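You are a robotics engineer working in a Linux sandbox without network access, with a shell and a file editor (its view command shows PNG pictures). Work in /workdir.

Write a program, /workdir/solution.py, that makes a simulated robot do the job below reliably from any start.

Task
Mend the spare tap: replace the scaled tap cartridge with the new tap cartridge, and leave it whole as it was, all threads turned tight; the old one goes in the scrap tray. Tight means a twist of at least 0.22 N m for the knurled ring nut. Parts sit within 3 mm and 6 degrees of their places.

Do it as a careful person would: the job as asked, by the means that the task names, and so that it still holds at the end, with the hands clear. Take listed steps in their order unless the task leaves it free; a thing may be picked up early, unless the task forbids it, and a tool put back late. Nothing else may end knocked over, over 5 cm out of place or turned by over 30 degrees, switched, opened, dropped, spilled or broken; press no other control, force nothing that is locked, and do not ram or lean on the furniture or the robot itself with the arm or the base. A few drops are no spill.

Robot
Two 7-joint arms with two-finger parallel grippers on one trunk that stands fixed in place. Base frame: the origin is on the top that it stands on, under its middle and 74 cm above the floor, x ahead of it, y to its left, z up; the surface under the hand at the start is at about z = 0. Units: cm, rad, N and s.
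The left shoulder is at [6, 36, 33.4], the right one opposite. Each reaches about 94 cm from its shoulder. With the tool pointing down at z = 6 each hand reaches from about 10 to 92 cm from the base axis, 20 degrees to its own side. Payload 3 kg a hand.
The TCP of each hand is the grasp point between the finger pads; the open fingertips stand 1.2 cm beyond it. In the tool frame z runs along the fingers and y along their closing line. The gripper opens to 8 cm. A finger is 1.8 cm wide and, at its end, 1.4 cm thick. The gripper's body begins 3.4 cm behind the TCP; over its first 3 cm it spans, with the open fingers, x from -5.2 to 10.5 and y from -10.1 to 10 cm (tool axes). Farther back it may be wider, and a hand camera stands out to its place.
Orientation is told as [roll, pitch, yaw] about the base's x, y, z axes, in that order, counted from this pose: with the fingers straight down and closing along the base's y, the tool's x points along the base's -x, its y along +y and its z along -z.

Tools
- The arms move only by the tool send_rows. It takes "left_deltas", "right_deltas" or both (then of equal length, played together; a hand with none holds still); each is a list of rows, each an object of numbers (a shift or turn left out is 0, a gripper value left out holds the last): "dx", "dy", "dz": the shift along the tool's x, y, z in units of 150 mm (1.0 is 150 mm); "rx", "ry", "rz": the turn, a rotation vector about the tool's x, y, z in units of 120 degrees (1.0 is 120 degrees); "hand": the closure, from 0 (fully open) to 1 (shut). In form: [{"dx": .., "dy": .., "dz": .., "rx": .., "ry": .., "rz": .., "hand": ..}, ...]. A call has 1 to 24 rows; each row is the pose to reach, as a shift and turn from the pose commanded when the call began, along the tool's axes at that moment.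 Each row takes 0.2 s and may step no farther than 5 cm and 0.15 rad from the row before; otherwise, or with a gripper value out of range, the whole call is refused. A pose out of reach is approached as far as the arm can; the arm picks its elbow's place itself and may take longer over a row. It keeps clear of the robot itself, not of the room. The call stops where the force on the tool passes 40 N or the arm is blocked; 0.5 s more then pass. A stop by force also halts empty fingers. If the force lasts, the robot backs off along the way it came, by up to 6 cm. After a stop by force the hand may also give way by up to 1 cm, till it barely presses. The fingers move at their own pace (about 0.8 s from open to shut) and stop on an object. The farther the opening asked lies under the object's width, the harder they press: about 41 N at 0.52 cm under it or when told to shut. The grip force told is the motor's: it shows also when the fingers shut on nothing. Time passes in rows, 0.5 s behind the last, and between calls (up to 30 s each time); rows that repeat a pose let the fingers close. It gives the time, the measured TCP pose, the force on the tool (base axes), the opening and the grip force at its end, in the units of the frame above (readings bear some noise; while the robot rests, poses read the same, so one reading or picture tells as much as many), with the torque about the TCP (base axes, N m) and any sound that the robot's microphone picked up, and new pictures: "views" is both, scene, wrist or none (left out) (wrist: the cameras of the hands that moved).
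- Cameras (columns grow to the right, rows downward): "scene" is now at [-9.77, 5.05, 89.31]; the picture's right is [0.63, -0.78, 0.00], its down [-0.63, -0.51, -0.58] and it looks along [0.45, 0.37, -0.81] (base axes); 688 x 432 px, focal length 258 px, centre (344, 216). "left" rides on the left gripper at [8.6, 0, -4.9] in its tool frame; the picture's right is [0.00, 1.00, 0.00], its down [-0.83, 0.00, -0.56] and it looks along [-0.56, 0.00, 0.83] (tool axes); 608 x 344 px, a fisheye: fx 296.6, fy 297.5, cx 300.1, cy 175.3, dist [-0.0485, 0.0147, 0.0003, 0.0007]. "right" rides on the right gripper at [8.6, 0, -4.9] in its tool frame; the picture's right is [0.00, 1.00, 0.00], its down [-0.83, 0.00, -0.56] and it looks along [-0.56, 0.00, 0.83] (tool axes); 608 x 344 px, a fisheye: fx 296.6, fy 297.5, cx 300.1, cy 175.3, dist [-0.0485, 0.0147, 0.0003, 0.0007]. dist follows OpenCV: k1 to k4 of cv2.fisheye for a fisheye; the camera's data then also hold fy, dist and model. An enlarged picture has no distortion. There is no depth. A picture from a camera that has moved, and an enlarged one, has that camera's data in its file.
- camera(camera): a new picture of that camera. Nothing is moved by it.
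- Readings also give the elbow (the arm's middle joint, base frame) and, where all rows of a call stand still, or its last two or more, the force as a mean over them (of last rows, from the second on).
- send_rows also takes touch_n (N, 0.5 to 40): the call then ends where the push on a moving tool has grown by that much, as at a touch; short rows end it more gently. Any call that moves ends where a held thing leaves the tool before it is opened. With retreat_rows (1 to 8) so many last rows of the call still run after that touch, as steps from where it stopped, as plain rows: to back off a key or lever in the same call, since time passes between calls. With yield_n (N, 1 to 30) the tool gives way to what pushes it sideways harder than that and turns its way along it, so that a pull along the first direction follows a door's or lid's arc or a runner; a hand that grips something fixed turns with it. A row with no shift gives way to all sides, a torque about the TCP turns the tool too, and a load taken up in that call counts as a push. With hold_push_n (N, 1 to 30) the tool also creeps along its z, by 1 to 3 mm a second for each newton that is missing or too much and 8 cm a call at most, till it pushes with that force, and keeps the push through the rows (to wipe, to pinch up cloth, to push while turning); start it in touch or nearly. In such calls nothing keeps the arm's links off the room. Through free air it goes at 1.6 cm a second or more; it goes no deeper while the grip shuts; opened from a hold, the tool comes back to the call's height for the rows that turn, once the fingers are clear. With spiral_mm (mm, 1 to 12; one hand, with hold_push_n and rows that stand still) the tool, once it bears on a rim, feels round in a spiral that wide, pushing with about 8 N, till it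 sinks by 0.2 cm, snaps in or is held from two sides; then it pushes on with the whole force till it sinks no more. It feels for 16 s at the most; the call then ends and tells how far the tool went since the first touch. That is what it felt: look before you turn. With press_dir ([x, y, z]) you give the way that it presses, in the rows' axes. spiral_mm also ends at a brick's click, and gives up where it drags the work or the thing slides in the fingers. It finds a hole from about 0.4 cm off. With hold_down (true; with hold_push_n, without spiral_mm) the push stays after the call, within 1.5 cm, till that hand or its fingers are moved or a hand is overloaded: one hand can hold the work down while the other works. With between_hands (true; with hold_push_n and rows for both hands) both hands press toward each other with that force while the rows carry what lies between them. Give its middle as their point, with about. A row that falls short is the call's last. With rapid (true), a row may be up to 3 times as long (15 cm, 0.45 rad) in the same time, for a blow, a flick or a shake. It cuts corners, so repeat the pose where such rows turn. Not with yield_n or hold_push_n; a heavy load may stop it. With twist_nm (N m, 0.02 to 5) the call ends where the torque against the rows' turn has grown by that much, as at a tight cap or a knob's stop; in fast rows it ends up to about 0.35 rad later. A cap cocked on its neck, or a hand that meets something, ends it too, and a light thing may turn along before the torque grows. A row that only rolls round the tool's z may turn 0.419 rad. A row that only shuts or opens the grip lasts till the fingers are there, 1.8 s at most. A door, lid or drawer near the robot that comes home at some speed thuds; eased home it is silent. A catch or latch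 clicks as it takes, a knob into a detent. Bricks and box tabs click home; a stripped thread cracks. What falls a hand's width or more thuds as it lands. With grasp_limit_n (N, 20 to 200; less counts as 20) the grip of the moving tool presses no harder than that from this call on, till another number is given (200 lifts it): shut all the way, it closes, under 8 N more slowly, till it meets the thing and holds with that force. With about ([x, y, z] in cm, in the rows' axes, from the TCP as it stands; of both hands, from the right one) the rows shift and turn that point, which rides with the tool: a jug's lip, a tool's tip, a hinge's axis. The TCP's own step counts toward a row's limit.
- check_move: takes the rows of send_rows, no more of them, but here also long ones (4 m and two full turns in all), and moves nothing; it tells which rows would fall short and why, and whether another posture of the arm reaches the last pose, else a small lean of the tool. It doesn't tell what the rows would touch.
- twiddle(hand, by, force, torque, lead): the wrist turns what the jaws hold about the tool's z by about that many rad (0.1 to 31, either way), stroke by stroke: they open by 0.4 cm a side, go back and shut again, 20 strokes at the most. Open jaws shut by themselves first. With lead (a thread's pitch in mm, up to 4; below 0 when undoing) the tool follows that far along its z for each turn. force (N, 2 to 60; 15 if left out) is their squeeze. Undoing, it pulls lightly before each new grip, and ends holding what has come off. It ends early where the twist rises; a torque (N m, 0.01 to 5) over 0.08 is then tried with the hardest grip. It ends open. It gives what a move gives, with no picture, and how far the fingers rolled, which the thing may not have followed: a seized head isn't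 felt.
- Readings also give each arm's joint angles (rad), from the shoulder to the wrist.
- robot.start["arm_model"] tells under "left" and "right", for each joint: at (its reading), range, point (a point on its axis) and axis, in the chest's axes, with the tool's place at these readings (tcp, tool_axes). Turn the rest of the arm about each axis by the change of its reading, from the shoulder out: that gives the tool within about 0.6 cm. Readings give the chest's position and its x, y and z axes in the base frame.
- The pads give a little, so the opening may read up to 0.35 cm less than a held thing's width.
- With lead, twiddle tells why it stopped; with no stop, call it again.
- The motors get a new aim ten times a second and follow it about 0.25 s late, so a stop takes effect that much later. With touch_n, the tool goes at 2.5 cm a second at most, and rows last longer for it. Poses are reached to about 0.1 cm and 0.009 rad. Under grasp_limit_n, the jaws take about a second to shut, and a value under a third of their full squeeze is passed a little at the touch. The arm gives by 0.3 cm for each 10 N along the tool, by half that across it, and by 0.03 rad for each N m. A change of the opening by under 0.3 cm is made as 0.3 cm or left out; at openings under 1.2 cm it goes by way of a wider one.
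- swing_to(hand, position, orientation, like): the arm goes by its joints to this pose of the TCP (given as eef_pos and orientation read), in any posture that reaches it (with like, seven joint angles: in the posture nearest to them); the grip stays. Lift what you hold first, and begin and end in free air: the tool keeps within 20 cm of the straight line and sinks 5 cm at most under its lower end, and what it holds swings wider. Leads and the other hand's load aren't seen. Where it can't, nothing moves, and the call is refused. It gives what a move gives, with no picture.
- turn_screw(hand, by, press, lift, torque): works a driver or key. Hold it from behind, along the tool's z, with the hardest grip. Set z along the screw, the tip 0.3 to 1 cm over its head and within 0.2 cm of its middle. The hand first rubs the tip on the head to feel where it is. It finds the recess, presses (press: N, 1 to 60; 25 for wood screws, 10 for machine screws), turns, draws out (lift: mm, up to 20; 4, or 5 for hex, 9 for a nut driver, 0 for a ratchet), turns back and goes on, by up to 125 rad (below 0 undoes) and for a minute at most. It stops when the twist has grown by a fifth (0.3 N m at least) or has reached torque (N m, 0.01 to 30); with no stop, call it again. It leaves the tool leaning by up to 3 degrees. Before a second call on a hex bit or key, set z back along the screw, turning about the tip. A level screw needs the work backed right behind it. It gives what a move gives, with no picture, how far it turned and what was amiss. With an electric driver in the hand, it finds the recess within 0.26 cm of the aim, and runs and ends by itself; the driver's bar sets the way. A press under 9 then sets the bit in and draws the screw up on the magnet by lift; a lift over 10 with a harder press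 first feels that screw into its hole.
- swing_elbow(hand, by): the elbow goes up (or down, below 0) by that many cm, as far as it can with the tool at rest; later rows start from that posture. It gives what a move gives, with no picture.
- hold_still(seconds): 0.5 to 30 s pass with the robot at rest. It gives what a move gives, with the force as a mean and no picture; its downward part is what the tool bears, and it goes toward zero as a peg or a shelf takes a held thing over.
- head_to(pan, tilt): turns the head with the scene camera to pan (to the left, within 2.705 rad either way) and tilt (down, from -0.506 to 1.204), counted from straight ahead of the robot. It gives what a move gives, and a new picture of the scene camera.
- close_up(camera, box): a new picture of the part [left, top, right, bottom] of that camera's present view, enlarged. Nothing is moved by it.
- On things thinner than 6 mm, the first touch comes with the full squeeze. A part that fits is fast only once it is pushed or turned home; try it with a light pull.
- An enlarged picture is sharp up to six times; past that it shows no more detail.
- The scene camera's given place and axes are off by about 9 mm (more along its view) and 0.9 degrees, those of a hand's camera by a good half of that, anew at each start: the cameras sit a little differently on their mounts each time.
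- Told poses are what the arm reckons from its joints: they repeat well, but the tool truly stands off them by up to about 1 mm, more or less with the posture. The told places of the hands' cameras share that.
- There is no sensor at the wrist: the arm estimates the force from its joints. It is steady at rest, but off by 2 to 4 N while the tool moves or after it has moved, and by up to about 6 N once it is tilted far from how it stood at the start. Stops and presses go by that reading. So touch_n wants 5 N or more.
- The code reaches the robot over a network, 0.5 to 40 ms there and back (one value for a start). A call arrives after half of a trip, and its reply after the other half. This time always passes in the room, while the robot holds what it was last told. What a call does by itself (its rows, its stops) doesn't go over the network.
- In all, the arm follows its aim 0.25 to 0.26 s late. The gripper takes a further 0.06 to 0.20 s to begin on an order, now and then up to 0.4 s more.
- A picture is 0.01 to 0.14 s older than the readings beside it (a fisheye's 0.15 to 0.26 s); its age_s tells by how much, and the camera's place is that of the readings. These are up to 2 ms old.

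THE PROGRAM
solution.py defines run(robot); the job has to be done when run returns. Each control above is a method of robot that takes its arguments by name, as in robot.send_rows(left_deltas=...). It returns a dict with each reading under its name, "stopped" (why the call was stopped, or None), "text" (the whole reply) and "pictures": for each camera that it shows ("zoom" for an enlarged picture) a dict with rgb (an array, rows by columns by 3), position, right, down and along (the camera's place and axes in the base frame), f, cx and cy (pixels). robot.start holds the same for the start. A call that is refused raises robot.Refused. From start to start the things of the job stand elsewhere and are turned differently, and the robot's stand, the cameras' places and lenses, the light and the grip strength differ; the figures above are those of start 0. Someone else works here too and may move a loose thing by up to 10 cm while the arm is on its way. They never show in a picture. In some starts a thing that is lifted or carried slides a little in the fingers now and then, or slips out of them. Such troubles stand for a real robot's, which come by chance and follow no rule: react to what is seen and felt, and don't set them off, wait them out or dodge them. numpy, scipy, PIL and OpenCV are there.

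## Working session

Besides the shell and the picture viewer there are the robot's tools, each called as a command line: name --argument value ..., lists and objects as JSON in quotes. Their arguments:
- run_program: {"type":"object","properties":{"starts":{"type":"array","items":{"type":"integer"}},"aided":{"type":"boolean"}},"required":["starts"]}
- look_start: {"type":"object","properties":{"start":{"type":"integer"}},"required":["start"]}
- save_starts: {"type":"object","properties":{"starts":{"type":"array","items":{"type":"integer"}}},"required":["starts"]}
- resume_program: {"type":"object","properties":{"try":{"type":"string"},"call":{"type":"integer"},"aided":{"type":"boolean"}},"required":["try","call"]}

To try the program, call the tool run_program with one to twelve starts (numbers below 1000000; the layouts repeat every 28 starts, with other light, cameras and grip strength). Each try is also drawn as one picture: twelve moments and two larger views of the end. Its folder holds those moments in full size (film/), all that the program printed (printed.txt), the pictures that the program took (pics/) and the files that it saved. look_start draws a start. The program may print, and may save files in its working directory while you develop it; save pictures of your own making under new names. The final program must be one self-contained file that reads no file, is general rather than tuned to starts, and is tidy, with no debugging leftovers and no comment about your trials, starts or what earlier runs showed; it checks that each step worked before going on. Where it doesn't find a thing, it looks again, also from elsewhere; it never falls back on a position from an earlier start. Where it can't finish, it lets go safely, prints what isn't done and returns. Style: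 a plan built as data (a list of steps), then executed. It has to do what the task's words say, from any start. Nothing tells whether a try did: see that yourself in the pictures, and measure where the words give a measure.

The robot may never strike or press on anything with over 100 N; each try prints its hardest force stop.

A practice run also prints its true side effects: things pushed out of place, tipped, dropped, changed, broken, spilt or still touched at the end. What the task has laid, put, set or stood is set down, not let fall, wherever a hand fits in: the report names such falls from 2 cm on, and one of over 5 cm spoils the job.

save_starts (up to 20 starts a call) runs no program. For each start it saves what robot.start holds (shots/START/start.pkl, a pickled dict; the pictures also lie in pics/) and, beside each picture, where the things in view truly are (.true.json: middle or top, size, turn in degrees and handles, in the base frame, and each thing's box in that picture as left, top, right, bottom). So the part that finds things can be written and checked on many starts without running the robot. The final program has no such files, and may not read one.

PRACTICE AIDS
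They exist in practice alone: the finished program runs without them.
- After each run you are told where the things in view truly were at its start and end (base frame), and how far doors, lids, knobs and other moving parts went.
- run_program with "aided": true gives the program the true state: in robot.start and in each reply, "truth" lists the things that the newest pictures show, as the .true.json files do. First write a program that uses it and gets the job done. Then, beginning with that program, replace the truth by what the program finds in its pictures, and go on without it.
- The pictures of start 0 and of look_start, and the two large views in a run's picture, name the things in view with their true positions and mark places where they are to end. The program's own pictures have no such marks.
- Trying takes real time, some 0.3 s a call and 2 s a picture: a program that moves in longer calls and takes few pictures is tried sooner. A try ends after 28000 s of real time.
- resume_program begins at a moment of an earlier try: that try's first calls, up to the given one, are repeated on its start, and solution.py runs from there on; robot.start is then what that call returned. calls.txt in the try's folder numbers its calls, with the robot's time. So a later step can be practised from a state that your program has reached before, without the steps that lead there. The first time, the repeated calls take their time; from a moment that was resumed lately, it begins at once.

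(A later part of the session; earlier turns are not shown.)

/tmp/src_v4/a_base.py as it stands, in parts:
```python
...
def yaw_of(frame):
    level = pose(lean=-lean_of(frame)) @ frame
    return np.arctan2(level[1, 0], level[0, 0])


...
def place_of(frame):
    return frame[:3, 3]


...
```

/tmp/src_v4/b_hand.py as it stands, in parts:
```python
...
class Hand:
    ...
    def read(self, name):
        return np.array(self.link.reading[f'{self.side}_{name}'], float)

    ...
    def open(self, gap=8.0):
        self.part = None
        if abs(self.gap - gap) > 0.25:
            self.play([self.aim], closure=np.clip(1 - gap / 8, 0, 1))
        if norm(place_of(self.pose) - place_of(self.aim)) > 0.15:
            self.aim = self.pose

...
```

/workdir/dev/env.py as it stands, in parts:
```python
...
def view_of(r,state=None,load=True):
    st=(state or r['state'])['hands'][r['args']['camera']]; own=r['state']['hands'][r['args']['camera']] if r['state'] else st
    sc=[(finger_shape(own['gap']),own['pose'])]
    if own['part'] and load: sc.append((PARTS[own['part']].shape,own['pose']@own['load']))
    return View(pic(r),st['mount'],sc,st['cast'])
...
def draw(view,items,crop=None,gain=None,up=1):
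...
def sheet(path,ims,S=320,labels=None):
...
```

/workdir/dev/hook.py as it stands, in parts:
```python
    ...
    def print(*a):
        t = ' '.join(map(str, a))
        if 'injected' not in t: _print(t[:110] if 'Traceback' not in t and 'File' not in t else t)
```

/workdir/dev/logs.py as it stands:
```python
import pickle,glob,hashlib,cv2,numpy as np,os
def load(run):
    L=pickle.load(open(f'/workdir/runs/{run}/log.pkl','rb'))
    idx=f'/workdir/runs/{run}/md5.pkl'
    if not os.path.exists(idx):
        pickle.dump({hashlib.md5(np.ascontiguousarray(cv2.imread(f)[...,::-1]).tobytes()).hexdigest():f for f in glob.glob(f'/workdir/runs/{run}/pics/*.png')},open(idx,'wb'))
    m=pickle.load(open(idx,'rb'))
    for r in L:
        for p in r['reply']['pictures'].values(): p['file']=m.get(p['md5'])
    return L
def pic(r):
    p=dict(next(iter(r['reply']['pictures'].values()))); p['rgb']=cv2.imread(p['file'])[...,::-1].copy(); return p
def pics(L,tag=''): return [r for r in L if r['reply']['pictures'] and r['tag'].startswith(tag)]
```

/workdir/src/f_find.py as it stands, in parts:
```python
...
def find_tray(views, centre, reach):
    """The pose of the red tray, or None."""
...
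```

```bash
cd /workdir && sed -n 331,831p src/g_job.py
```

```text
            views.append(hand.view())
            tray = find_tray(views, centre, reach)
            if tray is not None:
                self.room.tray = tray
                return
        raise Failure('the scrap tray was not found')

    def sight_load(self, hand):
        """Renew the pose of a part in the fingers, where it may have slid. If it does not show, look higher up."""
        part = hand.part
        for rise in (0, 8):
            if rise:
                hand.move(raised(hand.aim, rise), step=1.0, touch_n=20)
            frame, view = hand.pose, hand.zoom(carry(hand.pose @ hand.load, UP * part.height / 2), 4.2)
            view.screens = view.screens[:1]
            slid = [pose(by * frame[2, :3] * [-1, 0, -1]) for by in (0, 0.4, 0.8, 1.2, 1.6, -0.4)]
            askew = [pose((x, 0, z), lean=(0, pitch))
                     for x, z, pitch in grid(span(0.6, 0.6), (0, -0.6, -1.2), span(0.25, 0.25))]
            for changes in (slid, askew):
                seen = best_fit(refine([view], part.shape, frame @ change @ hand.gripped, HELD, frame)[::-1]
                                for change in changes)
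                if seen is not None:
                    hand.load = inv(frame) @ seen
                    return
        raise Misheld(f'the {part.name} does not sit in the fingers as it should')


# ---------------------------------------------------------------- picking up and setting down

class Handler(Looker):
    def leeway(self, hand, goal, width, obstacles):
        """The room that an open hand has at a pose and on its way in; 0 where it cannot be."""
        points = hand_points(width + 1.6)
        if carry(goal, points)[:, 2].min() < 0.2 + self.room.ground(place_of(goal)) or not hand.suits(goal):
            return 0.0
        return min(clearance(obstacles, carry(backed(goal, by), points)) for by in (0, 2, 4))

    def grasps(self, hand, part, up, use):
        """A part's grasps of one use; those for mounting must also suit the hand over the tap."""
        seat = self.room.tap @ part.seat
        return [grasp for grasp in part.grasps(up, use)
                if use != MOUNT or not part.keyed or hand.suits(seat @ grasp.frame)]

    def choose_grasp(self, hand, part, use):
        """The best grasp of one use within the hand's reach, or None. Where there may be one, the hand is engaged."""
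        room, options = self.room, []
        frame, obstacles = room.places()[part], room.fixtures if part in room.mounted else room.obstacles(part)
        for grasp in self.grasps(hand, part, frame[2, :3], use):
            goal = frame @ grasp.frame
            space = self.leeway(hand, goal, grasp.grip.width, obstacles)
            if space > 0.2 and (part in room.mounted or room.snagged(goal) < 2):
                sight = np.linspace(carry(frame, part.middle), place_of(backed(goal, 4) @ hand.camera), 12)[3:]
                doubt = max(1.2 - clearance(obstacles, sight), 0) + room.snagged(goal)
                options.append((grasp.cost + 0.15 * hand.turn_to(goal) - min(space, 2) + 2 * doubt, grasp))
        for _, grasp in self.ranked(options)[:60]:
            self.engage(hand)
            goal = frame @ grasp.frame
            if self.find_way(hand, backed(goal, self.HOVER), goal, raised(goal, 5)):
                return grasp
        return None

    def approach(self, hand, part, use):
        """Hover over a part, following it if it is moved. Gives the grasp, or None if this hand has none."""
        room = self.room
        for _ in range(4):
            grasp, frame = self.choose_grasp(hand, part, use), room.places()[part]
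            if grasp is None:
                return None
            self.travel(hand, backed(frame @ grasp.frame, self.HOVER))
            there = hand.aim
            if part in room.mounted:
                self.sight_tap(hand)
            else:
                self.locate(hand, part)
            change = inv(frame) @ room.places()[part]
            if hand.aim is there and norm(place_of(change)) < 0.5 and tilt_of(change) < 0.15:
                if grasp.grip.yaws is None:
                    return grasp._replace(frame=pose(yaw=-yaw_of(change)) @ grasp.frame)
                if abs(yaw_of(change)) < 0.15:
                    return grasp
        raise Setback(f'the {part.name} does not stay in one place')

    def pick(self, hand, part, use):
        """Grip a part and lift it. False if this hand has no grasp of that use for it."""
        room = self.room
        grasp = self.approach(hand, part, use)
        if grasp is None:
            return False
        frame = room.places()[part]
        goal = raised(frame @ grasp.frame, THREAD if part is NUT and part in room.mounted else 0)
        room.snags.append(goal)
        hand.width = grasp.grip.width
        hand.open(hand.width + 1.6)
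        hand.settle(backed(goal, self.HOVER))
        hand.move(backed(goal, 2.6), step=1.0, touch_n=9)
        if part in room.loose:
            seen = self.sight_part(hand, part)
            if seen is None or apart(seen, frame) > 1.0:
                raise Setback(f'the {part.name} has been moved')
            shift = pose(place_of(seen) - place_of(frame))
            frame, goal = shift @ frame, shift @ goal
        hand.settle(backed(goal, 2.6))
        hand.move(goal, step=0.4, touch_n=9)
        hand.shut()
        if not hand.grips():
            if part in room.loose:
                room.miss(part)
            raise Setback(f'the fingers missed the {part.name}')
        room.snags.clear()
        if part in room.mounted:
            self.lift_off(hand, part)
        else:
            del room.loose[part]
            hand.holds(part, inv(hand.pose) @ frame)
            hand.move(raised(hand.aim, 2.0), step=1.0, touch_n=20)
        return True

    def lift_off(self, hand, part):
        """Draw a gripped part off the tap."""
        room = self.room
        rise = self.unscrew(hand) if part is NUT else 0.0
        hand.holds(part, pose(-UP * part.grips[0].height, yaw_of(inv(hand.aim) @ room.tap @ part.seat)))
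        if hand.feel(raised(hand.aim, 0.8), 32, 0.2):
            hand.part = None
            raise Setback(f'the {part.name} does not come off')
        room.mounted.remove(part)
        hand.move(raised(hand.aim, part.entry - rise), step=1.0, touch_n=20)

    def regrip_nut(self, hand, wrist, force):
        """Open, turn the wrist back to this angle and take the nut again, square on the tap's axis."""
        hand.open(hand.width + 1.4)
        hand.roll(hand.sense * (wrist - hand.wrist))
        hand.settle(pose(carry(self.room.tap @ NUT.seat, UP * (NUT.grips[0].height + THREAD)), yaw_of(hand.aim)))
        hand.shut(force)
        if not hand.grips():
            raise Setback('the fingers missed the ring nut')

    def unscrew(self, hand):
        """Turn the nut until a light pull lifts it; gives how high it then is over its seat."""
        low, high = hand.stroke
        rise = 0.0
        for _ in range(9):
            self.regrip_nut(hand, high, 200)
            start = hand.aim
            if rise > THREAD - 0.01:
                if not hand.feel(raised(start, 0.7), 12, 0.15):
                    return rise + 0.7
                hand.move(start)
            gain = min(PITCH * (high - low) / (2 * PI), THREAD - rise)
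            if hand.roll(high - low, gain)['short']:
                raise Setback('the ring nut does not turn')
            rise += gain
        raise Setback('the ring nut does not come off')

    def hold(self, hand, part, uses=(MOUNT,)):
        """Get a part into one hand, in a grasp of these uses. One that is ill placed is first put down better."""
        wanted = [(hand, use) for use in uses]
        others = [(each, use) for use in USES[1:] for each in self.hands if (each, use) not in wanted]
        for _ in range(7):
            holder = next((each for each in self.hands if each.part is part), None)
            if holder is None:
                holder, use = self.take(part, wanted + others)
                if (holder, use) in wanted:
                    return
            self.set_aside(holder, hand)
        raise Setback(f'the {part.name} could not be taken squarely')

    def take(self, part, choices):
        """Pick a part up by the first choice (hand, use) that has a grasp for it; gives that choice."""
        room = self.room
        for remedy in (self.inspect, self.drag_free, self.inspect, self.drag_free, None):
            if part not in room.places():
                self.search(part)
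            for hand, use in choices[:1] if part in room.mounted else choices:
                if self.pick(hand, part, use):
                    return hand, use
            if remedy and part in room.loose:
                remedy(part)
        raise Setback(f'no hand can get at the {part.name}')

    def drags(self, part):
        """Ways (cost, hand, its first pose, its last) to draw a loose part to where it is easier to grip."""
        room, frame = self.room, self.room.loose[part]
        obstacles, points, middle = room.obstacles(part), carry(frame, part.points), carry(frame, part.middle)
        top = middle * [1, 1, 0] + UP * points[norm((points - middle)[:, :2], axis=1) < 1.6, 2].max()
        points, tips = points[points[:, 2] > room.ground(middle) + 0.5], hand_points(0)
        firsts = [pose(top + 0.9 * abs(np.sin(pitch)) * UP, yaw) @ backed(pitched(pitch), 1.2)
                  for yaw, pitch in grid(np.arange(24) * PI / 12, np.arange(-0.6, SLANT, 0.3))]
        firsts = [(hand, first) for first in firsts for hand in self.hands if hand.suits(first)
                  and min(clearance(obstacles, carry(backed(first, by), tips)) for by in (0, 3)) > 0.25
                  and carry(first, tips)[:, 2].min() > 0.8]
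        grasps = [grasp for use in USES for grasp in part.grasps(frame[2, :3], use)]
        for heading in ALL_ROUND:
            able, snug = firsts, min(clearance(obstacles, points), 0.3)
            for length in (1.5, 3, 4.5, 6, 7.5):
                shift = pose(pose(yaw=heading)[:3, 0] * length)
                able = [(hand, first) for hand, first in able
                        if hand.suits(shift @ first) and clearance(obstacles, carry(shift @ first, tips)) > 0.25]
                if not able or clearance(obstacles, carry(shift, points)) < snug:
                    break
                ease = sum(self.leeway(hand, shift @ frame @ grasp.frame, grasp.grip.width, obstacles) > 0.6
                           for hand in self.hands for grasp in grasps[::len(grasps) // 30 + 1])
                ease += 0.1 * min(thing.beside(carry(shift, middle)) for thing in obstacles if thing.top > 5)
                yield from ((tilt_of(first) - np.sqrt(ease) - 0.1 * length, hand, first, shift @ first) for hand, first in able)

    def drag_free(self, part):
        """Draw a part that no hand can grip a little way over the table, under the shut fingers."""
        room = self.room
        for _, hand, first, last in self.ranked(self.drags(part))[:30]:
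            self.engage(hand)
            if self.find_way(hand, backed(first, self.HOVER), first, last, backed(last, self.HOVER)):
                self.travel(hand, backed(first, self.HOVER))
                hand.shut()
                room.last[part] = place_of(room.loose.pop(part))
                if hand.feel(raised(first, -0.8), 6, 0.3):
                    shift = pose(place_of(last) - place_of(first))
                    hand.play(hand.route([shift @ hand.aim], 0.4), hold_push_n=6)
                hand.move(backed(hand.aim, self.HOVER), step=2.0)
                hand.open()
                return

    def choose_spot(self, hand, places, obstacles, serves=lambda spot: True):
        """The held part's pose at the best of some places (cost, point) where it can be put down, or None."""
        part, points, checks = hand.part, hand.points(2.0), 0
        rest = part.put_down(inv(hand.load), hand.width)[1]
        for _, place in self.ranked(places)[:250]:
            options = []
            for yaw in ALL_ROUND:
                spot = pose(place - carry(pose(yaw=yaw) @ rest, part.middle) * [1, 1, 0], yaw) @ rest
                goal = spot @ inv(hand.load)
                if hand.suits(goal):
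                    foot = min(thing.beside(carry(spot, part.points)).min() for thing in obstacles)
                    space = min(clearance(obstacles, carry(goal, points)), foot)
                    strain = 0.25 * hand.turn_to(goal) + 3 * max(0.8 - hand.wrist_room(goal), 0)
                    if space > 0.7:
                        options.append((strain - space - 0.2 * min(foot, 6), spot, goal))
            for _, spot, goal in islice((option for option in self.ranked(options) if serves(option[1])), 2):
                if self.find_way(hand, raised(goal, 4), goal, backed(goal, self.HOVER)):
                    return spot
                checks += 1
            if checks > 40:
                break
        return None

    def table_spot(self, hand, taker):
        """A pose for the held part on the bare table, from which the taker can get a better grasp of it."""
        room, part = self.room, hand.part
        obstacles = room.obstacles() + [Block(room.tray, (0, 0), 3.0, 8.8)] * (part is not OLD)
        cells, bare = room.plan.points[::3, ::3].reshape(-1, 3), room.bare[::3, ::3].ravel()
        free = np.min([thing.beside(cells) for thing in obstacles], 0)
        handy = (bare > 1.5) & (free > part.radius + 1) & (cells[:, 0] > 10)
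        cells, bare = cells[handy], bare[handy]
        free = np.min([thing.beside(cells) - (5 if thing.top > 5 else 0) for thing in obstacles], 0)
        stretch = np.array([[each.arm_at(pose(cell))[0] for each in (hand, taker)] for cell in cells])
        costs = (0.12 * norm(cells - place_of(room.tap), axis=1) - 0.8 * np.minimum(free, 6)
                 - 1.5 * np.minimum(bare, 3.2) + 40 * np.maximum(np.abs(stretch - 0.68) - 0.2, 0).max(1)
                 + 0.4 * np.maximum(np.abs(cells[:, 0] - (room.tap[0, 3] + 20) / 2) - (room.tap[0, 3] - 12) / 2, 0))
        use, rest = part.put_down(inv(hand.load), hand.width)
        better = self.grasps(taker, part, UP if use == STAND else rest[2, :3], use - 1)

        def serves(spot):
            frame = pose(place_of(spot) * [1, 1, 0], yaw_of(spot)) if use == STAND else spot
            return any(self.leeway(taker, frame @ each.frame, each.grip.width, obstacles) > 0.6 for each in better)

        places = list(zip(costs, cells))
        spot = self.choose_spot(hand, places, obstacles, serves)
        if spot is None:
            spot = self.choose_spot(hand, places, obstacles)
        if spot is None:
            raise Setback(f'there is no room for the {part.name}')
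        return spot

    def set_down(self, hand, spot):
        """Lower the held part until it meets the table, let go, and see where it is."""
        room, part = self.room, hand.part
        self.sight_load(hand)
        goal, upright = spot @ inv(hand.load), tilt_of(spot) < 1
        hand.move(raised(goal, 0.6), step=1.0, touch_n=8)
        for _ in range(2):
            touched = hand.feel(raised(goal, -0.6 * upright), 6, 0.12)
            over = place_of(hand.pose)[2] - place_of(goal)[2]
            if over < 0.3:
                break
        if upright and not touched or over > 0.6:
            raise Setback(f'the {part.name} did not come to rest')
        room.last[part] = place = place_of(hand.pose @ hand.load)
        if upright:
            room.loose[part] = pose((*place[:2], room.ground(place)), yaw_of(spot))
        hand.open(hand.gap + 2.0)
        hand.move(backed(hand.aim, self.HOVER), step=2.0)
        if upright:
            self.locate(hand, part)
        else:
            self.search(part)

    def set_aside(self, hand, taker):
        self.sight_load(hand)
        spot = self.table_spot(hand, taker)
        self.travel(hand, raised(spot @ inv(hand.load), 4))
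        self.set_down(hand, spot)

    def let_go(self, hand):
        """Lower whatever the hand holds, however it lies in the fingers; onto the bare table if there is a way."""
        part = hand.part
        with suppress(Setback):
            self.travel(hand, raised(self.table_spot(hand, self.right) @ inv(hand.load), 5))
        hand.feel(raised(hand.aim, 1.0 - place_of(hand.aim)[2]), 6, 0.2)
        self.room.last[part] = place_of(hand.pose)
        hand.open(hand.gap + 2.0)
        hand.move(raised(hand.aim, 10), step=2.0)


# ---------------------------------------------------------------- the job

class Job(Handler):
    def take_off(self, part):
        self.hold(self.right, part)
        self.set_aside(self.right, self.right)

    def scrap(self, part):
        room = self.room
        for hand in self.hands:
            if self.setbacks > 2 and room.scrapped(part):
                return
            self.hold(hand, part, (MOUNT, LAY, STAND, SHIFT))
            self.sight_load(hand)
            spot = self.reach_tray(hand)
            if spot is not None:
                self.set_down(hand, spot)
                if room.scrapped(part):
                    return
        raise Setback(f'the {part.name} is not in the tray')

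    def reach_tray(self, hand):
        """Carry the held part to a spot over the tray, wherever that now is. None if the hand cannot get there."""
        room = self.room
        for _ in range(4):
            before = room.tray
            places = [(np.hypot(x, 2 * y), carry(before, (x, y, TRAY_FLOOR)))
                      for x, y in grid(span(3.4, 1.7), span(1.7, 1.7))]
            spot = self.choose_spot(hand, places, room.obstacles())
            if spot is None:
                return None
            self.travel(hand, raised(spot @ inv(hand.load), 4))
            tray = find_tray([hand.view()], place_of(before), 12)
            if tray is not None and apart(tray, before) < 0.8:
                return spot
            self.search_tray(hand, place_of(before), 14)
        raise Setback('the tray does not stay in one place')

    def mount(self, part):
        room, hand = self.room, self.right
        self.hold(hand, part)
        self.sight_load(hand)
        seat = raised(part.seat, THREAD if part is NUT else 0)
        if not part.keyed:
            wrist = hand.stroke[0] if part is NUT else np.clip(hand.wrist, -2.5, 1)
            seat = seat @ pose(yaw=hand.sense * (wrist - hand.wrist_at(room.tap @ seat @ inv(hand.load))))
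        entry = part.seat[2, 3] + part.entry - seat[2, 3]
        self.travel(hand, raised(room.tap @ seat @ inv(hand.load), entry + 2.0))
        self.sight_load(hand)
        self.sight_tap(hand)
        goal = room.tap @ seat @ inv(hand.load)
        hand.move(raised(goal, entry + 0.4), step=1.0)
        hand.settle(raised(goal, entry + 0.4))
        self.link.heard = ''
        self.insert(hand, room.tap @ seat)
        if part is DOME:
            self.snap_home(hand)
        if part is NUT:
            self.screw_home(hand)
        else:
            room.mounted.append(part)
        hand.open(hand.width + 2.0)
        hand.move(raised(hand.aim, 7.0), step=2.0)
        self.check_seat(hand, part)

    def insert(self, hand, seat):
        """Lower a part into its place; where it catches, feel round for the way in."""
        goal, slack = seat @ inv(hand.load), 0.3 if hand.part is NUT else 0.7
        for _ in range(3):
            hand.feel(raised(goal, -0.4), 6, 0.25)
            if hand.pose[2, 3] - goal[2, 3] > 0.3:
                hand.press(8, spiral_mm=3)
            if hand.pose[2, 3] - goal[2, 3] < slack:
                return
            self.sight_load(hand)
            goal[:3, 3] = *place_of(hand.pose)[:2], place_of(seat @ inv(hand.load))[2]
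        raise Setback(f'the {hand.part.name} does not go into its place')

    def snap_home(self, hand):
        for force, options in ((22, {}), (30, {}), (30, {'spiral_mm': 1.5})):
            hand.press(force, **options)
            if 'snap' in self.link.heard:
                return
        raise Setback(f'the {hand.part.name} does not snap on')

    def screw_home(self, hand):
        """Start the nut under a light push, run it down, and tighten it."""
        low, high = hand.stroke
        turned = high - hand.wrist
        hand.roll(-turned, step=0.3, hold_push_n=6)
        self.room.mounted.append(NUT)
        for _ in range(9):
            rise = max(THREAD - PITCH * turned / (2 * PI), 0)
            self.regrip_nut(hand, low, 27)
            stiff = hand.roll(low - high, -min(PITCH * (high - low) / (2 * PI), rise), twist_nm=0.35)['stopped']
            turned += hand.wrist - low
            if (stiff and turned > 15 or turned > 22) and self.tighten(hand) > TIGHT:
                return
        raise Setback('the ring nut does not come tight')

    def tighten(self, hand):
        """Turn on in small steps, in which the pads slip over a tight nut's knurl. Gives the twist that it bore."""
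        self.regrip_nut(hand, -2.0, 32)
        twists, gaps = [hand.read('wrist_torque')[2]], []
        for _ in range(10):
            hand.roll(-0.08)
            twists.append(hand.read('wrist_torque')[2])
            gaps.append(hand.gap)
        hand.open(hand.width + 2.0)
        idle = (twists[0] + hand.read('wrist_torque')[2]) / 2
        return np.sort(twists)[-3:].mean() - idle if np.ptp(gaps) > 0.05 else 0.0

    def check_seat(self, hand, part):
        """See that a part sits level and at its height on the tap."""
        room = self.room
        seat = room.tap @ part.seat
        view = hand.zoom(carry(seat, UP * (part.height - 1.5)), 4.0)
        frame, score = refine([view], part.among(room.solids(part)), seat, part.limit((0.02, 0.02, 0.3, 0.03, 0.03, 0.05)))
        off = inv(seat) @ frame
        if score < SEEN or norm(place_of(off)) > 0.28 or tilt_of(off) > 0.08 or abs(yaw_of(off)) > 0.08:
            raise Setback(f'the {part.name} is not on its seat')

    def clear_away(self):
        for hand in self.hands:
            self.withdraw(hand)

    def come_free(self, misheld):
        """After a setback: back off, and take note of a part that fell or has to be put down."""
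        for hand in sorted(self.hands, key=lambda each: each.part is not None):
            self.link.call('hold_still', seconds=1.0)
            hand.aim = hand.pose
            if hand.part and hand.gap < 0.25:
                self.room.last[hand.part] = place_of(hand.pose)
                hand.part = None
            if hand.part is None:
                hand.open(min(max(hand.gap, hand.width + 1.4), 8))
            else:
                misheld, hand.width = misheld or not hand.grips(), hand.gap
            if place_of(hand.aim)[2] < 24 or tilt_of(hand.aim) > 0.6:
                hand.feel(backed(hand.aim, 6), 25, 1.0)
            if hand.part and misheld:
                self.let_go(hand)

    def attempt(self, step):
        trouble = None
        for self.setbacks in range(6):
            try:
                if trouble:
                    self.come_free(isinstance(trouble, Misheld))
                return step.action(self, *step.parts)
            except Setback as setback:
                print(f'{step.title}: {setback}')
                trouble = setback
        raise Failure('it went wrong too often')

    def give_up(self):
        """Leave nothing in the fingers, and the hands clear."""
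        for action in (lambda: self.come_free(True), self.clear_away):
            with suppress(Setback):
                if self.room.bare is not None:
                    action()


Step = namedtuple('Step', 'title action parts', defaults=[()])

PLAN = [
    Step('look the table over', Job.survey),
    Step('take the handle off', Job.take_off, [HANDLE]),
    Step('take the dome cover off', Job.take_off, [DOME]),
    Step('unscrew the ring nut', Job.take_off, [NUT]),
    Step('put the scaled cartridge in the scrap tray', Job.scrap, [OLD]),
    Step('put the new cartridge in', Job.mount, [NEW]),
    Step('screw the ring nut on tight', Job.mount, [NUT]),
    Step('press the dome cover on', Job.mount, [DOME]),
    Step('put the handle on', Job.mount, [HANDLE]),
    Step('take the hands away', Job.clear_away),
]


def run(robot):
    job = Job(robot)
    for number, step in enumerate(PLAN):
        try:
            job.attempt(step)
        except Failure as failure:
            job.give_up()
            print(f'Stopped: {failure}. Not done: ' + '; '.join(rest.title for rest in PLAN[number:]))
            return
    print('The tap is mended.')
```

```bash
cd /workdir && cat dev/hook.py dev/env.py dev/ed.py dev/ev.py dev/seq.py; ls runs | tail -40
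```

```text
# ======== development hooks
import pickle, hashlib, traceback, time, functools
LOG, EV, T0, STACK, CUR = [], [], time.time(), [], {}
np.set_printoptions(precision=2, suppress=True, linewidth=200)
_call = Link.call
def _logged(self, name, **a):
    r = _call(self, name, **a)
    rec = {k: v for k, v in r.items() if k != 'pictures'}
    rec['pictures'] = {k: dict({a_: b for a_, b in p.items() if a_ != 'rgb'}, md5=hashlib.md5(np.ascontiguousarray(p['rgb']).tobytes()).hexdigest()) for k, p in (r.get('pictures') or {}).items()}
    LOG.append(dict(n=len(LOG) + 1, name=name, args=a, tag='/'.join(STACK), reply=rec, real=time.time() - T0, state=_state()))
    return r
Link.call = _logged
def _state():
    j = CUR.get('job')
    if j is None or not hasattr(j, 'room'): return None
    return dict(tap=j.room.tap, tray=j.room.tray, loose={p.name: f for p, f in j.room.loose.items()}, mounted=[p.name for p in j.room.mounted], last={p.name: f for p, f in j.room.last.items()},
                hands={h.side: dict(aim=h.aim, pose=h.pose, gap=h.gap, mount=h.mount, cast=h.cast, part=h.part and h.part.name, load=h.load) for h in j.hands})
def _wrap(name):
    f = getattr(Job, name)
    @functools.wraps(f)
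    def g(self, *a, **k):
        CUR['job'] = self; STACK.append(name + ''.join(':' + (x.name if isinstance(x, Part) else x.side) for x in a if isinstance(x, (Part, Hand)))); n0 = len(LOG); f0 = len(FITS); t = time.process_time(); err = None
        res = None
        try:
            res = f(self, *a, **k); return res
        except Exception as e: err = repr(e); raise
        finally:
            EV.append(dict(name=STACK[-1], path='/'.join(STACK), n0=n0, n=len(LOG), cpu=time.process_time() - t, err=err, state=_state(), clock=self.right.link.reading['clock'], res=res if isinstance(res, (float, bool, np.ndarray)) else None, fits=FITS[f0:])); STACK.pop()
    setattr(Job, name, g)
FITS = []
_refine = refine
def refine(*a, **k):
    r = _refine(*a, **k); FITS.append(round(float(r[1]), 2)); return r
for _n in [n for c in Job.__mro__[:-1] for n, f in vars(c).items() if callable(f) and n not in ('__init__', 'ranked', 'find_way', 'vantages', 'other', 'leeway', 'grasps', 'attempt', 'drags')]: _wrap(_n)
PLAN = [s._replace(action=getattr(Job, s.action.__name__)) for s in PLAN]
_run = run
def run(robot):
    try: _run(robot)
    except Exception: print(traceback.format_exc()[-600:])
    print('real', round(time.time() - T0))
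    pickle.dump(LOG, open('log.pkl', 'wb')); pickle.dump(EV, open('ev.pkl', 'wb'))
    j = CUR['job']; pickle.dump(dict(bare=j.room.bare, pts=j.room.fixtures[-1].tree.data if len(j.room.fixtures) > 3 else None), open('room.pkl', 'wb'))

# ---- injected drops
INJECT = __INJECT__
NAMES={'handle':'tap handle','dome cover':'dome cover','ring nut':'knurled ring nut','new cartridge':'new tap cartridge','scaled cartridge':'scaled tap cartridge'}
def _truth(part):
    for r in LOG[::-1]:
        T = r['reply'].get('truth') or []
        if isinstance(T, dict): T = sum(T.values(), [])
        for t in T:
            if t['name'] == NAMES[part.name]: return f"{t['centre']} t{t['tilt']}"
_travel = Job.travel
def _inject(self, hand, goal):
    if 'rng' not in CUR:
        CUR['rng'] = np.random.default_rng(int(hashlib.md5(np.ascontiguousarray(self.right.lens['rgb']).tobytes()).hexdigest()[:8], 16)); CUR['done'] = set()
    key = STACK[0] if STACK else ''
    if hand.part and key not in CUR['done'] and 'let_go' not in '/'.join(STACK):
        CUR['done'].add(key); rng = CUR['rng']; modes = [m for m in INJECT if m != 'drag']; mode = modes[rng.integers(len(modes))]
        part = hand.part; way = self.find_way(hand, goal); g = None
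        if mode == 'tilt':
            spot = self.table_spot(hand, self.right); g = raised(spot @ inv(hand.load), 9); _travel(self, hand, g)
            for a in (1.5, 1.3, 1.1, 0.9, 0.7):
                t = g @ pitched(a)
                if hand.reaches(t) and clearance(self.room.obstacles(), carry(t, hand.points())) > 1: hand.move(t); break
        else:
            poses = hand.route(way, 2.0); hand.play(poses[:max(1, int(rng.uniform(0.1, 1) * len(poses)))][::1])
        hand.part = None; hand.open(min(hand.gap + 1.5, 8)); hand.shut(); self.link.call('hold_still', seconds=1.0)
        print('INJ', mode, part.name[:6], len(LOG), '->', _truth(part))
        hand.part = part; CUR['fresh'] = True
        raise Setback('injected')
    return _travel(self, hand, goal)
_take, _drag = Job.take, Job.drag_free
def _dragged(self, part):
    before = _truth(part); n = len(LOG); _drag(self, part)
    rows = [r for r in LOG[n:] if 'hold_push_n' in r['args']]
    d = [np.round(15 * np.linalg.norm([list(r['args'].values())[0][-1][k] for k in ('dx', 'dy', 'dz')]), 1) for r in rows]
    print('DRAG', part.name[:6], n, before, '->', _truth(part), d)
def _forced(self, part, choices):
    if CUR.pop('fresh', None) and 'drag' in INJECT:
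        self.search(part); self.inspect(part); self.drag_free(part)
    return _take(self, part, choices)
Job.drag_free = _dragged
if INJECT:
    Job.travel = _inject; Job.take = _forced
    PLAN = PLAN[:1] + [Step('new', Job.take_off, [NEW])] + [s._replace(title=s.parts[0].name[:6]) for s in PLAN[1:5]]
    _attempt = Job.attempt
    def _tolerant(self, step):
        try: _attempt(self, step)
        except Failure as f:
            print('FAILED', step.title, f, len(LOG))
            if not step.parts or step.parts[0] in self.room.mounted: raise
            with suppress(Setback): self.come_free(True)
    Job.attempt = _tolerant
    _print = print
    def print(*a):
        t = ' '.join(map(str, a))
        if 'injected' not in t: _print(t[:110] if 'Traceback' not in t and 'File' not in t else t)
import sys, pickle, numpy as np, cv2
sys.path.insert(0,'/workdir/dev')
from logs import *; from mont import mont
_src=''.join(open(f'/workdir/src/{f}.py').read() for f in 'a_base c_view d_room e_parts b_hand f_find g_job'.split())
exec(compile(_src,'solution','exec'))
np.set_printoptions(precision=2,suppress=True,linewidth=200)
PARTS={p.name:p for p in (HANDLE,DOME,NUT,NEW,OLD)}
def evs(run): return pickle.load(open(f'/workdir/runs/{run}/ev.pkl','rb'))
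def view_of(r,state=None,load=True):
    st=(state or r['state'])['hands'][r['args']['camera']]; own=r['state']['hands'][r['args']['camera']] if r['state'] else st
    sc=[(finger_shape(own['gap']),own['pose'])]
    if own['part'] and load: sc.append((PARTS[own['part']].shape,own['pose']@own['load']))
    return View(pic(r),st['mount'],sc,st['cast'])
def room_of(st):
    class H: shoulder=None
    hs=[H(),H()]; hs[0].shoulder=np.array([6,-36.]); hs[1].shoulder=np.array([6,36.])
    room=Room(hs); room.tap=st['tap']; room.tray=st['tray']; room.loose={PARTS[n]:f for n,f in st['loose'].items()}; room.mounted=[PARTS[n] for n in st['mounted']]
    return room
def draw(view,items,crop=None,gain=None,up=1):
    gain=gain or max(1,min(3,110/max(view.rgb.mean(),1)))
    im=np.clip(view.rgb[...,::-1]*float(gain),0,255).astype(np.uint8).copy()
    if up>1: im=cv2.resize(im,None,fx=up,fy=up,interpolation=cv2.INTER_CUBIC)
    allp=[]
    for (shape,frame),col in zip(items,[(0,255,0),(255,0,255),(0,255,255),(255,255,0)]*5):
        px=(view.project(carry(frame,shape.outline(view,frame)[0]))+0.5)*up-0.5; allp.append(px)
        for u,v in px: cv2.circle(im,(int(round(u*16)),int(round(v*16))),14,col,-1,cv2.LINE_AA,4)
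    if crop and allp and len(np.concatenate(allp)):
        px=np.concatenate(allp); c=(px.min(0)+px.max(0))/2; h=(px.max(0)-px.min(0)).max()/2*1.15+10
        im=cv2.getRectSubPix(im,(int(2*h),int(2*h)),tuple(map(float,c))); im=cv2.resize(im,(crop,crop),interpolation=cv2.INTER_AREA)
    return cv2.rotate(im,cv2.ROTATE_180)
def sheet(path,ims,S=320,labels=None):
    out=[]
    for i,im in enumerate(ims):
        k=S/max(im.shape[:2]); im=cv2.resize(im,None,fx=k,fy=k,interpolation=cv2.INTER_AREA); c=np.zeros((S,S,3),np.uint8); c[:im.shape[0],:im.shape[1]]=im[:S,:S]
        if labels: cv2.putText(c,labels[i],(3,13),0,0.42,(0,255,255),1)
        out.append(c)
    W=max(1,min(len(out),1300//S))
    while len(out)%W: out.append(out[0]*0)
    cv2.imwrite(path,np.vstack([np.hstack(out[i:i+W]) for i in range(0,len(out),W)]))
class Fake:
    class Refused(Exception): pass
    def __init__(self,start): self.start=start
    def check_move(self,**k): return dict(text='every row is in reach')
def job_at(run,n):
    L=load(run); layout=int(run.split('start')[1])%28
    job=Job(Fake(pickle.load(open(f'/workdir/shots/{layout}/start.pkl','rb'))))
    k=n-1
    while 'left_eef_pos' not in L[k]['reply']: k-=1
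    job.link.reading=L[k]['reply']; st=L[min(n,len(L)-1)]['state']; room=job.room
    room.tap=st['tap']; room.tray=st['tray']; room.loose={PARTS[n]:f for n,f in st['loose'].items()}; room.mounted=[PARTS[n] for n in st['mounted']]
    R=pickle.load(open(f'/workdir/runs/{run}/room.pkl','rb')); room.bare=R['bare']; room.plan=Plan(place_of(room.tap),36,0.5)
    if R['pts'] is not None: room.fixtures.append(Heap(R['pts'],0.5))
    for h in job.hands:
        s=st['hands'][h.side]; h.aim=h.pose; h.mount=s['mount']; h.part=s['part'] and PARTS[s['part']]; h.load=s['load']; h.width=s['gap']
    return job
def sub(path,*pairs):
    path='/workdir/src/'+path+'.py'; s=open(path).read()
    for a,b in zip(pairs[::2],pairs[1::2]):
        assert s.count(a)==1,(s.count(a),a)
        s=s.replace(a,b)
    open(path,'w').write(s)
def between(path,a,b,new):
    path='/workdir/src/'+path+'.py'; s=open(path).read()
    assert s.count(a)==1,(s.count(a),a)
    i=s.index(a); j=s.index(b,i+len(a)) if b else len(s)
    open(path,'w').write(s[:i]+new+s[j:])
import sys, pickle, numpy as np
np.set_printoptions(precision=2, suppress=True, linewidth=200)
run = sys.argv[1]; depth = int(sys.argv[2]) if len(sys.argv) > 2 else 2
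ev = pickle.load(open(f'/workdir/runs/{run}/ev.pkl', 'rb'))
for e in sorted(ev, key=lambda e: (e['n0'], e['path'].count('/'))):
    if e['path'].count('/') < depth:
        print('  ' * e['path'].count('/') + e['name'], f"{e['n0']+1}-{e['n']} t={e['clock']:.0f} cpu={e['cpu']:.1f}", (max(e['fits']) if e['fits'] else ''), e['err'] or '')
"""Picks and put-downs of a run, with the true poses."""
exec(open('/workdir/dev/env.py').read())
from slide import truth
run=sys.argv[1]; lo,hi=(int(sys.argv[2]),int(sys.argv[3])) if len(sys.argv)>2 else (0,9999)
L=load(run); ev=evs(run)
def tr(n,name):
    for r in L[n::-1]:
        t=truth(r,name)
        if t: return f"{t['centre']} y{t['yaw']:.0f} t{t['tilt']}"
for e in sorted(ev,key=lambda e:e['n']):
    k=e['name'].split(':')
    if not lo<=e['n']<=hi: continue
    if k[0]=='pick' and e['n']-e['n0']>6:
        h=e['state']['hands'][k[1]]
        print(e['n'],'pick',k[1],k[2][:6],tr(e['n']-3,k[2]),'hand tilt',round(tilt_of(h['pose']),2),'gap',h['gap'],(e['err'] or '')[:60])
    if k[0]=='set_down':
        h=L[e['n0']]['state']['hands'][k[1]]; r=[r for r in L[e['n0']:e['n']] if r['tag'].endswith('set_down:'+k[1])]
        print(e['n'],'  down',k[1],'tilt',round(tilt_of(h['pose']),2),'held',tr(e['n0'],h['part']),'->',tr(e['n']-1,h['part']),(e['err'] or '')[:60])
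026_start13
026_start15
026_start18
026_start19
026_start20
026_start21
026_start23
026_start6
026_start8
027_start12
027_start14
027_start16
027_start17
027_start18
027_start19
027_start22
027_start23
027_start24
027_start25
027_start26
027_start6
028_start0
028_start1
028_start10
028_start2
028_start22
028_start23
028_start27
028_start3
028_start4
028_start5
028_start7
028_start9
029_start0
029_start12
029_start17
029_start26
029_start3
029_start6
030_start0
```

```bash
cd /workdir && cat > dev/q3.py <<'E'
exec(open('/workdir/dev/env.py').read())
import glob,os
for d in sorted(glob.glob('/workdir/runs/02[79]_*')):
    run=os.path.basename(d)
    try: L=load(run)
    except Exception as e: continue
    out=[]
    for s in ('right','left'):
        Q=np.array([r['reply'][s+'_joint angles'] for r in L if s+'_joint angles' in r['reply']])
        E=np.array([r['reply'][s+'_elbow'] for r in L if s+'_elbow' in r['reply']])
        out.append(f"{s[0]} q1 {Q[:,0].min():.1f}..{Q[:,0].max():.1f} q2 {Q[:,1].min():.1f}..{Q[:,1].max():.1f} q3 {Q[:,2].min():.1f}..{Q[:,2].max():.1f} ey {E[:,1].min():.0f}..{E[:,1].max():.0f} ez>{E[:,2].min():.0f}")
    print(run,' | '.join(out))
E
python3 dev/q3.py
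```

```text
027_start12 r q1 0.4..1.2 q2 -0.2..0.9 q3 -0.1..0.8 ey -35..-10 ez>50 | l q1 -0.2..0.4 q2 -0.9..-0.5 q3 -0.8..-0.0 ey 34..49 ez>57
027_start14 r q1 0.5..1.5 q2 -0.3..0.7 q3 -0.4..0.9 ey -35..-10 ez>52 | l q1 -0.4..0.4 q2 -0.9..0.2 q3 -0.8..0.4 ey 29..49 ez>57
027_start16 r q1 0.4..1.3 q2 -0.2..0.9 q3 -0.1..0.9 ey -35..-12 ez>49 | l q1 -0.2..0.4 q2 -0.9..-0.8 q3 -0.8..-0.0 ey 33..49 ez>57
027_start17 r q1 0.5..1.4 q2 -0.2..1.1 q3 -0.1..0.9 ey -35..-7 ez>42 | l q1 -0.5..0.4 q2 -0.9..0.2 q3 -0.8..0.4 ey 31..49 ez>57
027_start18 r q1 0.5..1.4 q2 -0.2..1.0 q3 -0.2..0.8 ey -35..-8 ez>44 | l q1 -0.4..0.4 q2 -0.9..-0.5 q3 -0.8..-0.0 ey 33..49 ez>57
027_start19 r q1 0.5..1.6 q2 -0.3..0.8 q3 -0.5..0.9 ey -36..-10 ez>51 | l q1 -0.2..0.4 q2 -0.9..-0.8 q3 -0.8..-0.1 ey 34..49 ez>57
027_start22 r q1 0.5..1.6 q2 -0.3..0.9 q3 -0.5..0.9 ey -36..-7 ez>46 | l q1 -0.9..0.6 q2 -0.9..0.3 q3 -1.0..0.8 ey 28..49 ez>57
027_start23 r q1 0.5..1.6 q2 -0.3..1.0 q3 -0.7..0.9 ey -38..-6 ez>45 | l q1 -0.9..0.4 q2 -0.9..0.1 q3 -0.8..0.5 ey 24..49 ez>57
027_start24 r q1 0.3..1.6 q2 -0.2..1.5 q3 -0.5..1.2 ey -35..-6 ez>32 | l q1 -0.5..0.4 q2 -0.9..-0.5 q3 -0.8..-0.0 ey 32..49 ez>57
027_start25 r q1 0.6..1.4 q2 -0.3..1.1 q3 -0.4..0.8 ey -35..-6 ez>42 | l q1 -2.2..0.4 q2 -1.2..0.3 q3 -0.8..1.5 ey 7..49 ez>48
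027_start26 r q1 0.5..1.4 q2 -0.2..1.0 q3 -0.3..0.8 ey -35..-8 ez>46 | l q1 -0.1..0.4 q2 -0.9..-0.8 q3 -0.8..-0.1 ey 35..49 ez>57
027_start6 r q1 0.5..1.7 q2 -0.2..1.1 q3 -0.6..0.8 ey -36..-6 ez>42 | l q1 -0.4..0.4 q2 -0.9..-0.6 q3 -0.8..-0.1 ey 32..49 ez>57
029_start0 r q1 -0.4..1.9 q2 -0.9..1.0 q3 -0.9..1.6 ey -54..-8 ez>43 | l q1 -2.3..1.6 q2 -1.4..1.4 q3 -0.8..2.5 ey 13..62 ez>41
029_start12 r q1 0.0..1.7 q2 -0.2..0.9 q3 -0.4..1.0 ey -36..-10 ez>47 | l q1 -0.9..1.5 q2 -1.4..0.6 q3 -0.8..0.8 ey 24..61 ez>45
029_start17 r q1 0.1..1.6 q2 -0.5..1.2 q3 -0.6..1.3 ey -36..-7 ez>41 | l q1 -0.7..0.4 q2 -0.9..0.2 q3 -0.8..0.4 ey 30..49 ez>57
029_start26 r q1 -0.4..2.0 q2 -0.6..1.2 q3 -0.7..1.6 ey -44..-6 ez>38 | l q1 -1.5..1.3 q2 -1.4..0.5 q3 -0.9..1.9 ey 15..62 ez>42
029_start3 r q1 0.1..2.0 q2 -0.3..1.1 q3 -0.7..0.9 ey -37..-5 ez>41 | l q1 -0.8..0.8 q2 -0.9..0.8 q3 -0.8..0.8 ey 19..49 ez>49
029_start6 r q1 -1.9..1.5 q2 -1.0..1.1 q3 -0.4..2.9 ey -57..-6 ez>41 | l q1 -0.8..0.9 q2 -1.2..0.6 q3 -0.8..1.0 ey 16..49 ez>52
```

```bash
cd /workdir && python3 dev/ev.py 029_start26 4 | grep -n -i -B12 -A3 "tray was not" | tail -50
```

```text
431-    set_aside:right:left 802-827 t=1266 cpu=26.0 0.37 
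432-      sight_load:right 802-802 t=1233 cpu=0.3 0.26 
433-      table_spot:right:left 803-803 t=1233 cpu=6.2  
434-      travel:right 804-806 t=1247 cpu=0.1  
435-      set_down:right 807-827 t=1266 cpu=19.4 0.37 
436-    take:scaled cartridge 828-844 t=1312 cpu=6.5 0.42 
437-      pick:left:scaled cartridge 828-827 t=1266 cpu=0.0  
438-      pick:left:scaled cartridge 828-844 t=1312 cpu=6.5 0.42 
439-  sight_load:left 845-846 t=1313 cpu=0.3 0.48 
440-come_free 847-849 t=1319 cpu=0.0  
441-  reach_tray:left 847-846 t=1313 cpu=0.0  
442-    choose_spot:left 847-846 t=1313 cpu=0.0  
443:scrap:scaled cartridge 850-925 t=1446 cpu=32.5 0.49 Failure('the scrap tray was not found')
444-  hold:right:scaled cartridge 850-902 t=1424 cpu=30.3 0.49 
445-    set_aside:left:right 850-884 t=1374 cpu=24.6 0.49 
446-      sight_load:left 850-851 t=1320 cpu=0.3 0.49 
447-      table_spot:left:right 852-852 t=1320 cpu=3.9  
448-      travel:left 853-854 t=1328 cpu=0.1  
449-      set_down:left 855-884 t=1374 cpu=20.3 0.41 
450-    take:scaled cartridge 885-902 t=1424 cpu=5.7 0.43 
451-      pick:right:scaled cartridge 885-884 t=1374 cpu=0.0  
452-      pick:right:scaled cartridge 885-884 t=1374 cpu=0.3  
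453-      pick:right:scaled cartridge 885-902 t=1424 cpu=5.4 0.43 
454-  sight_load:right 903-904 t=1425 cpu=0.3 0.41 
455:  reach_tray:right 905-925 t=1446 cpu=1.9  Failure('the scrap tray was not found')
456-    choose_spot:right 905-905 t=1425 cpu=0.1  
457-    travel:right 906-908 t=1432 cpu=0.1  
458:    search_tray:right 911-925 t=1446 cpu=1.4  Failure('the scrap tray was not found')
459-      travel:right 912-913 t=1436 cpu=0.0  
460-      travel:right 917-918 t=1441 cpu=0.0  
461-      travel:right 922-923 t=1445 cpu=0.0  
```

```bash
cd /workdir && cat dev/show.py; python3 - <<'E'
exec(open('/workdir/dev/env.py').read())
L=load('029_start26')
ims=[];lab=[]
for r in L[905:925]:
    if r['name']=='camera':
        v=view_of(r); ims.append(draw(v,[])); lab.append(str(r['n']))
        print(r['n'],place_of(r['state']['tray']),yaw_of(r['state']['tray']), find_tray([v],place_of(r['state']['tray']),14))
print([ (t['name'],t['centre']) for t in L[909]['reply']['truth']] if isinstance(L[909]['reply'].get('truth'),list) else L[909]['reply'].get('truth'))
sheet('/tmp/a.png',ims,600,lab)
E
```

```text
import sys; sys.path.insert(0,'/workdir/dev')
from logs import *
# show.py out size RUN:n,n ...
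ims=[]; S=int(sys.argv[2])
for a in sys.argv[3:]:
    run,ns=a.split(':'); L=load(run)
    for n in ns.split(','):
        r=L[int(n)-1]; im=pic(r)['rgb'][...,::-1]
        im=cv2.rotate(im,cv2.ROTATE_180); k=S/max(im.shape[:2]); im=cv2.resize(im,None,fx=k,fy=k,interpolation=cv2.INTER_AREA)
        g=min(3,110/max(im.mean(),1)); im=np.clip(im*max(g,1),0,255).astype(np.uint8)
        c=np.zeros((S,S,3),np.uint8); c[:im.shape[0],:im.shape[1]]=im; cv2.putText(c,f'{run} {n} x{max(g,1):.1f}',(4,14),0,0.45,(0,255,255),1); ims.append(c)
W=max(1,min(len(ims),1300//S))
while len(ims)%W: ims.append(ims[0]*0)
cv2.imwrite(sys.argv[1],np.vstack([np.hstack(ims[i:i+W]) for i in range(0,len(ims),W)]))
910 [25.42 14.23  0.  ] 2.7 [[ 0.5  -0.87  0.   25.17]
 [ 0.87  0.5   0.   15.48]
 [ 0.    0.    1.    0.  ]
 [ 0.    0.    0.    1.  ]]
915 [25.42 14.23  0.  ] 2.7 None
920 [25.42 14.23  0.  ] 2.7 None
925 [25.42 14.23  0.  ] 2.7 NoneTraceback (most recent call last):
  File "<stdin>", line 8, in <module>
KeyError: 'centre'
```

View /tmp/a.png

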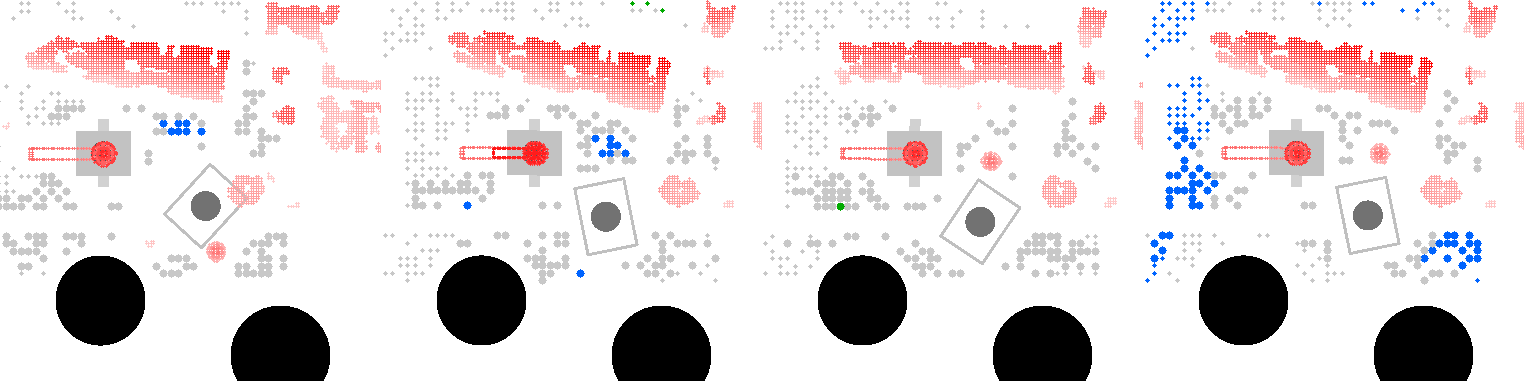

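```bash
cd /workdir && python3 - <<'E'
exec(open('/workdir/dev/env.py').read())
L=load('029_start26')
ims=[];lab=[]
for r in L[905:925]:
    if r['name']=='camera':
        v=view_of(r); ims.append(draw(v,[])); lab.append(str(r['n']))
T=L[909]['reply']['truth']
T=sum(T.values(),[]) if isinstance(T,dict) else T
print([t for t in T if 'tray' in t['name']][:1])
sheet('/tmp/a.png',ims,600,lab)
E
```

```text
[{'name': 'scrap tray', 'top': [25.0, 15.1, 0.4], 'size': [12.9, 9.4], 'yaw': -32.0}]
```

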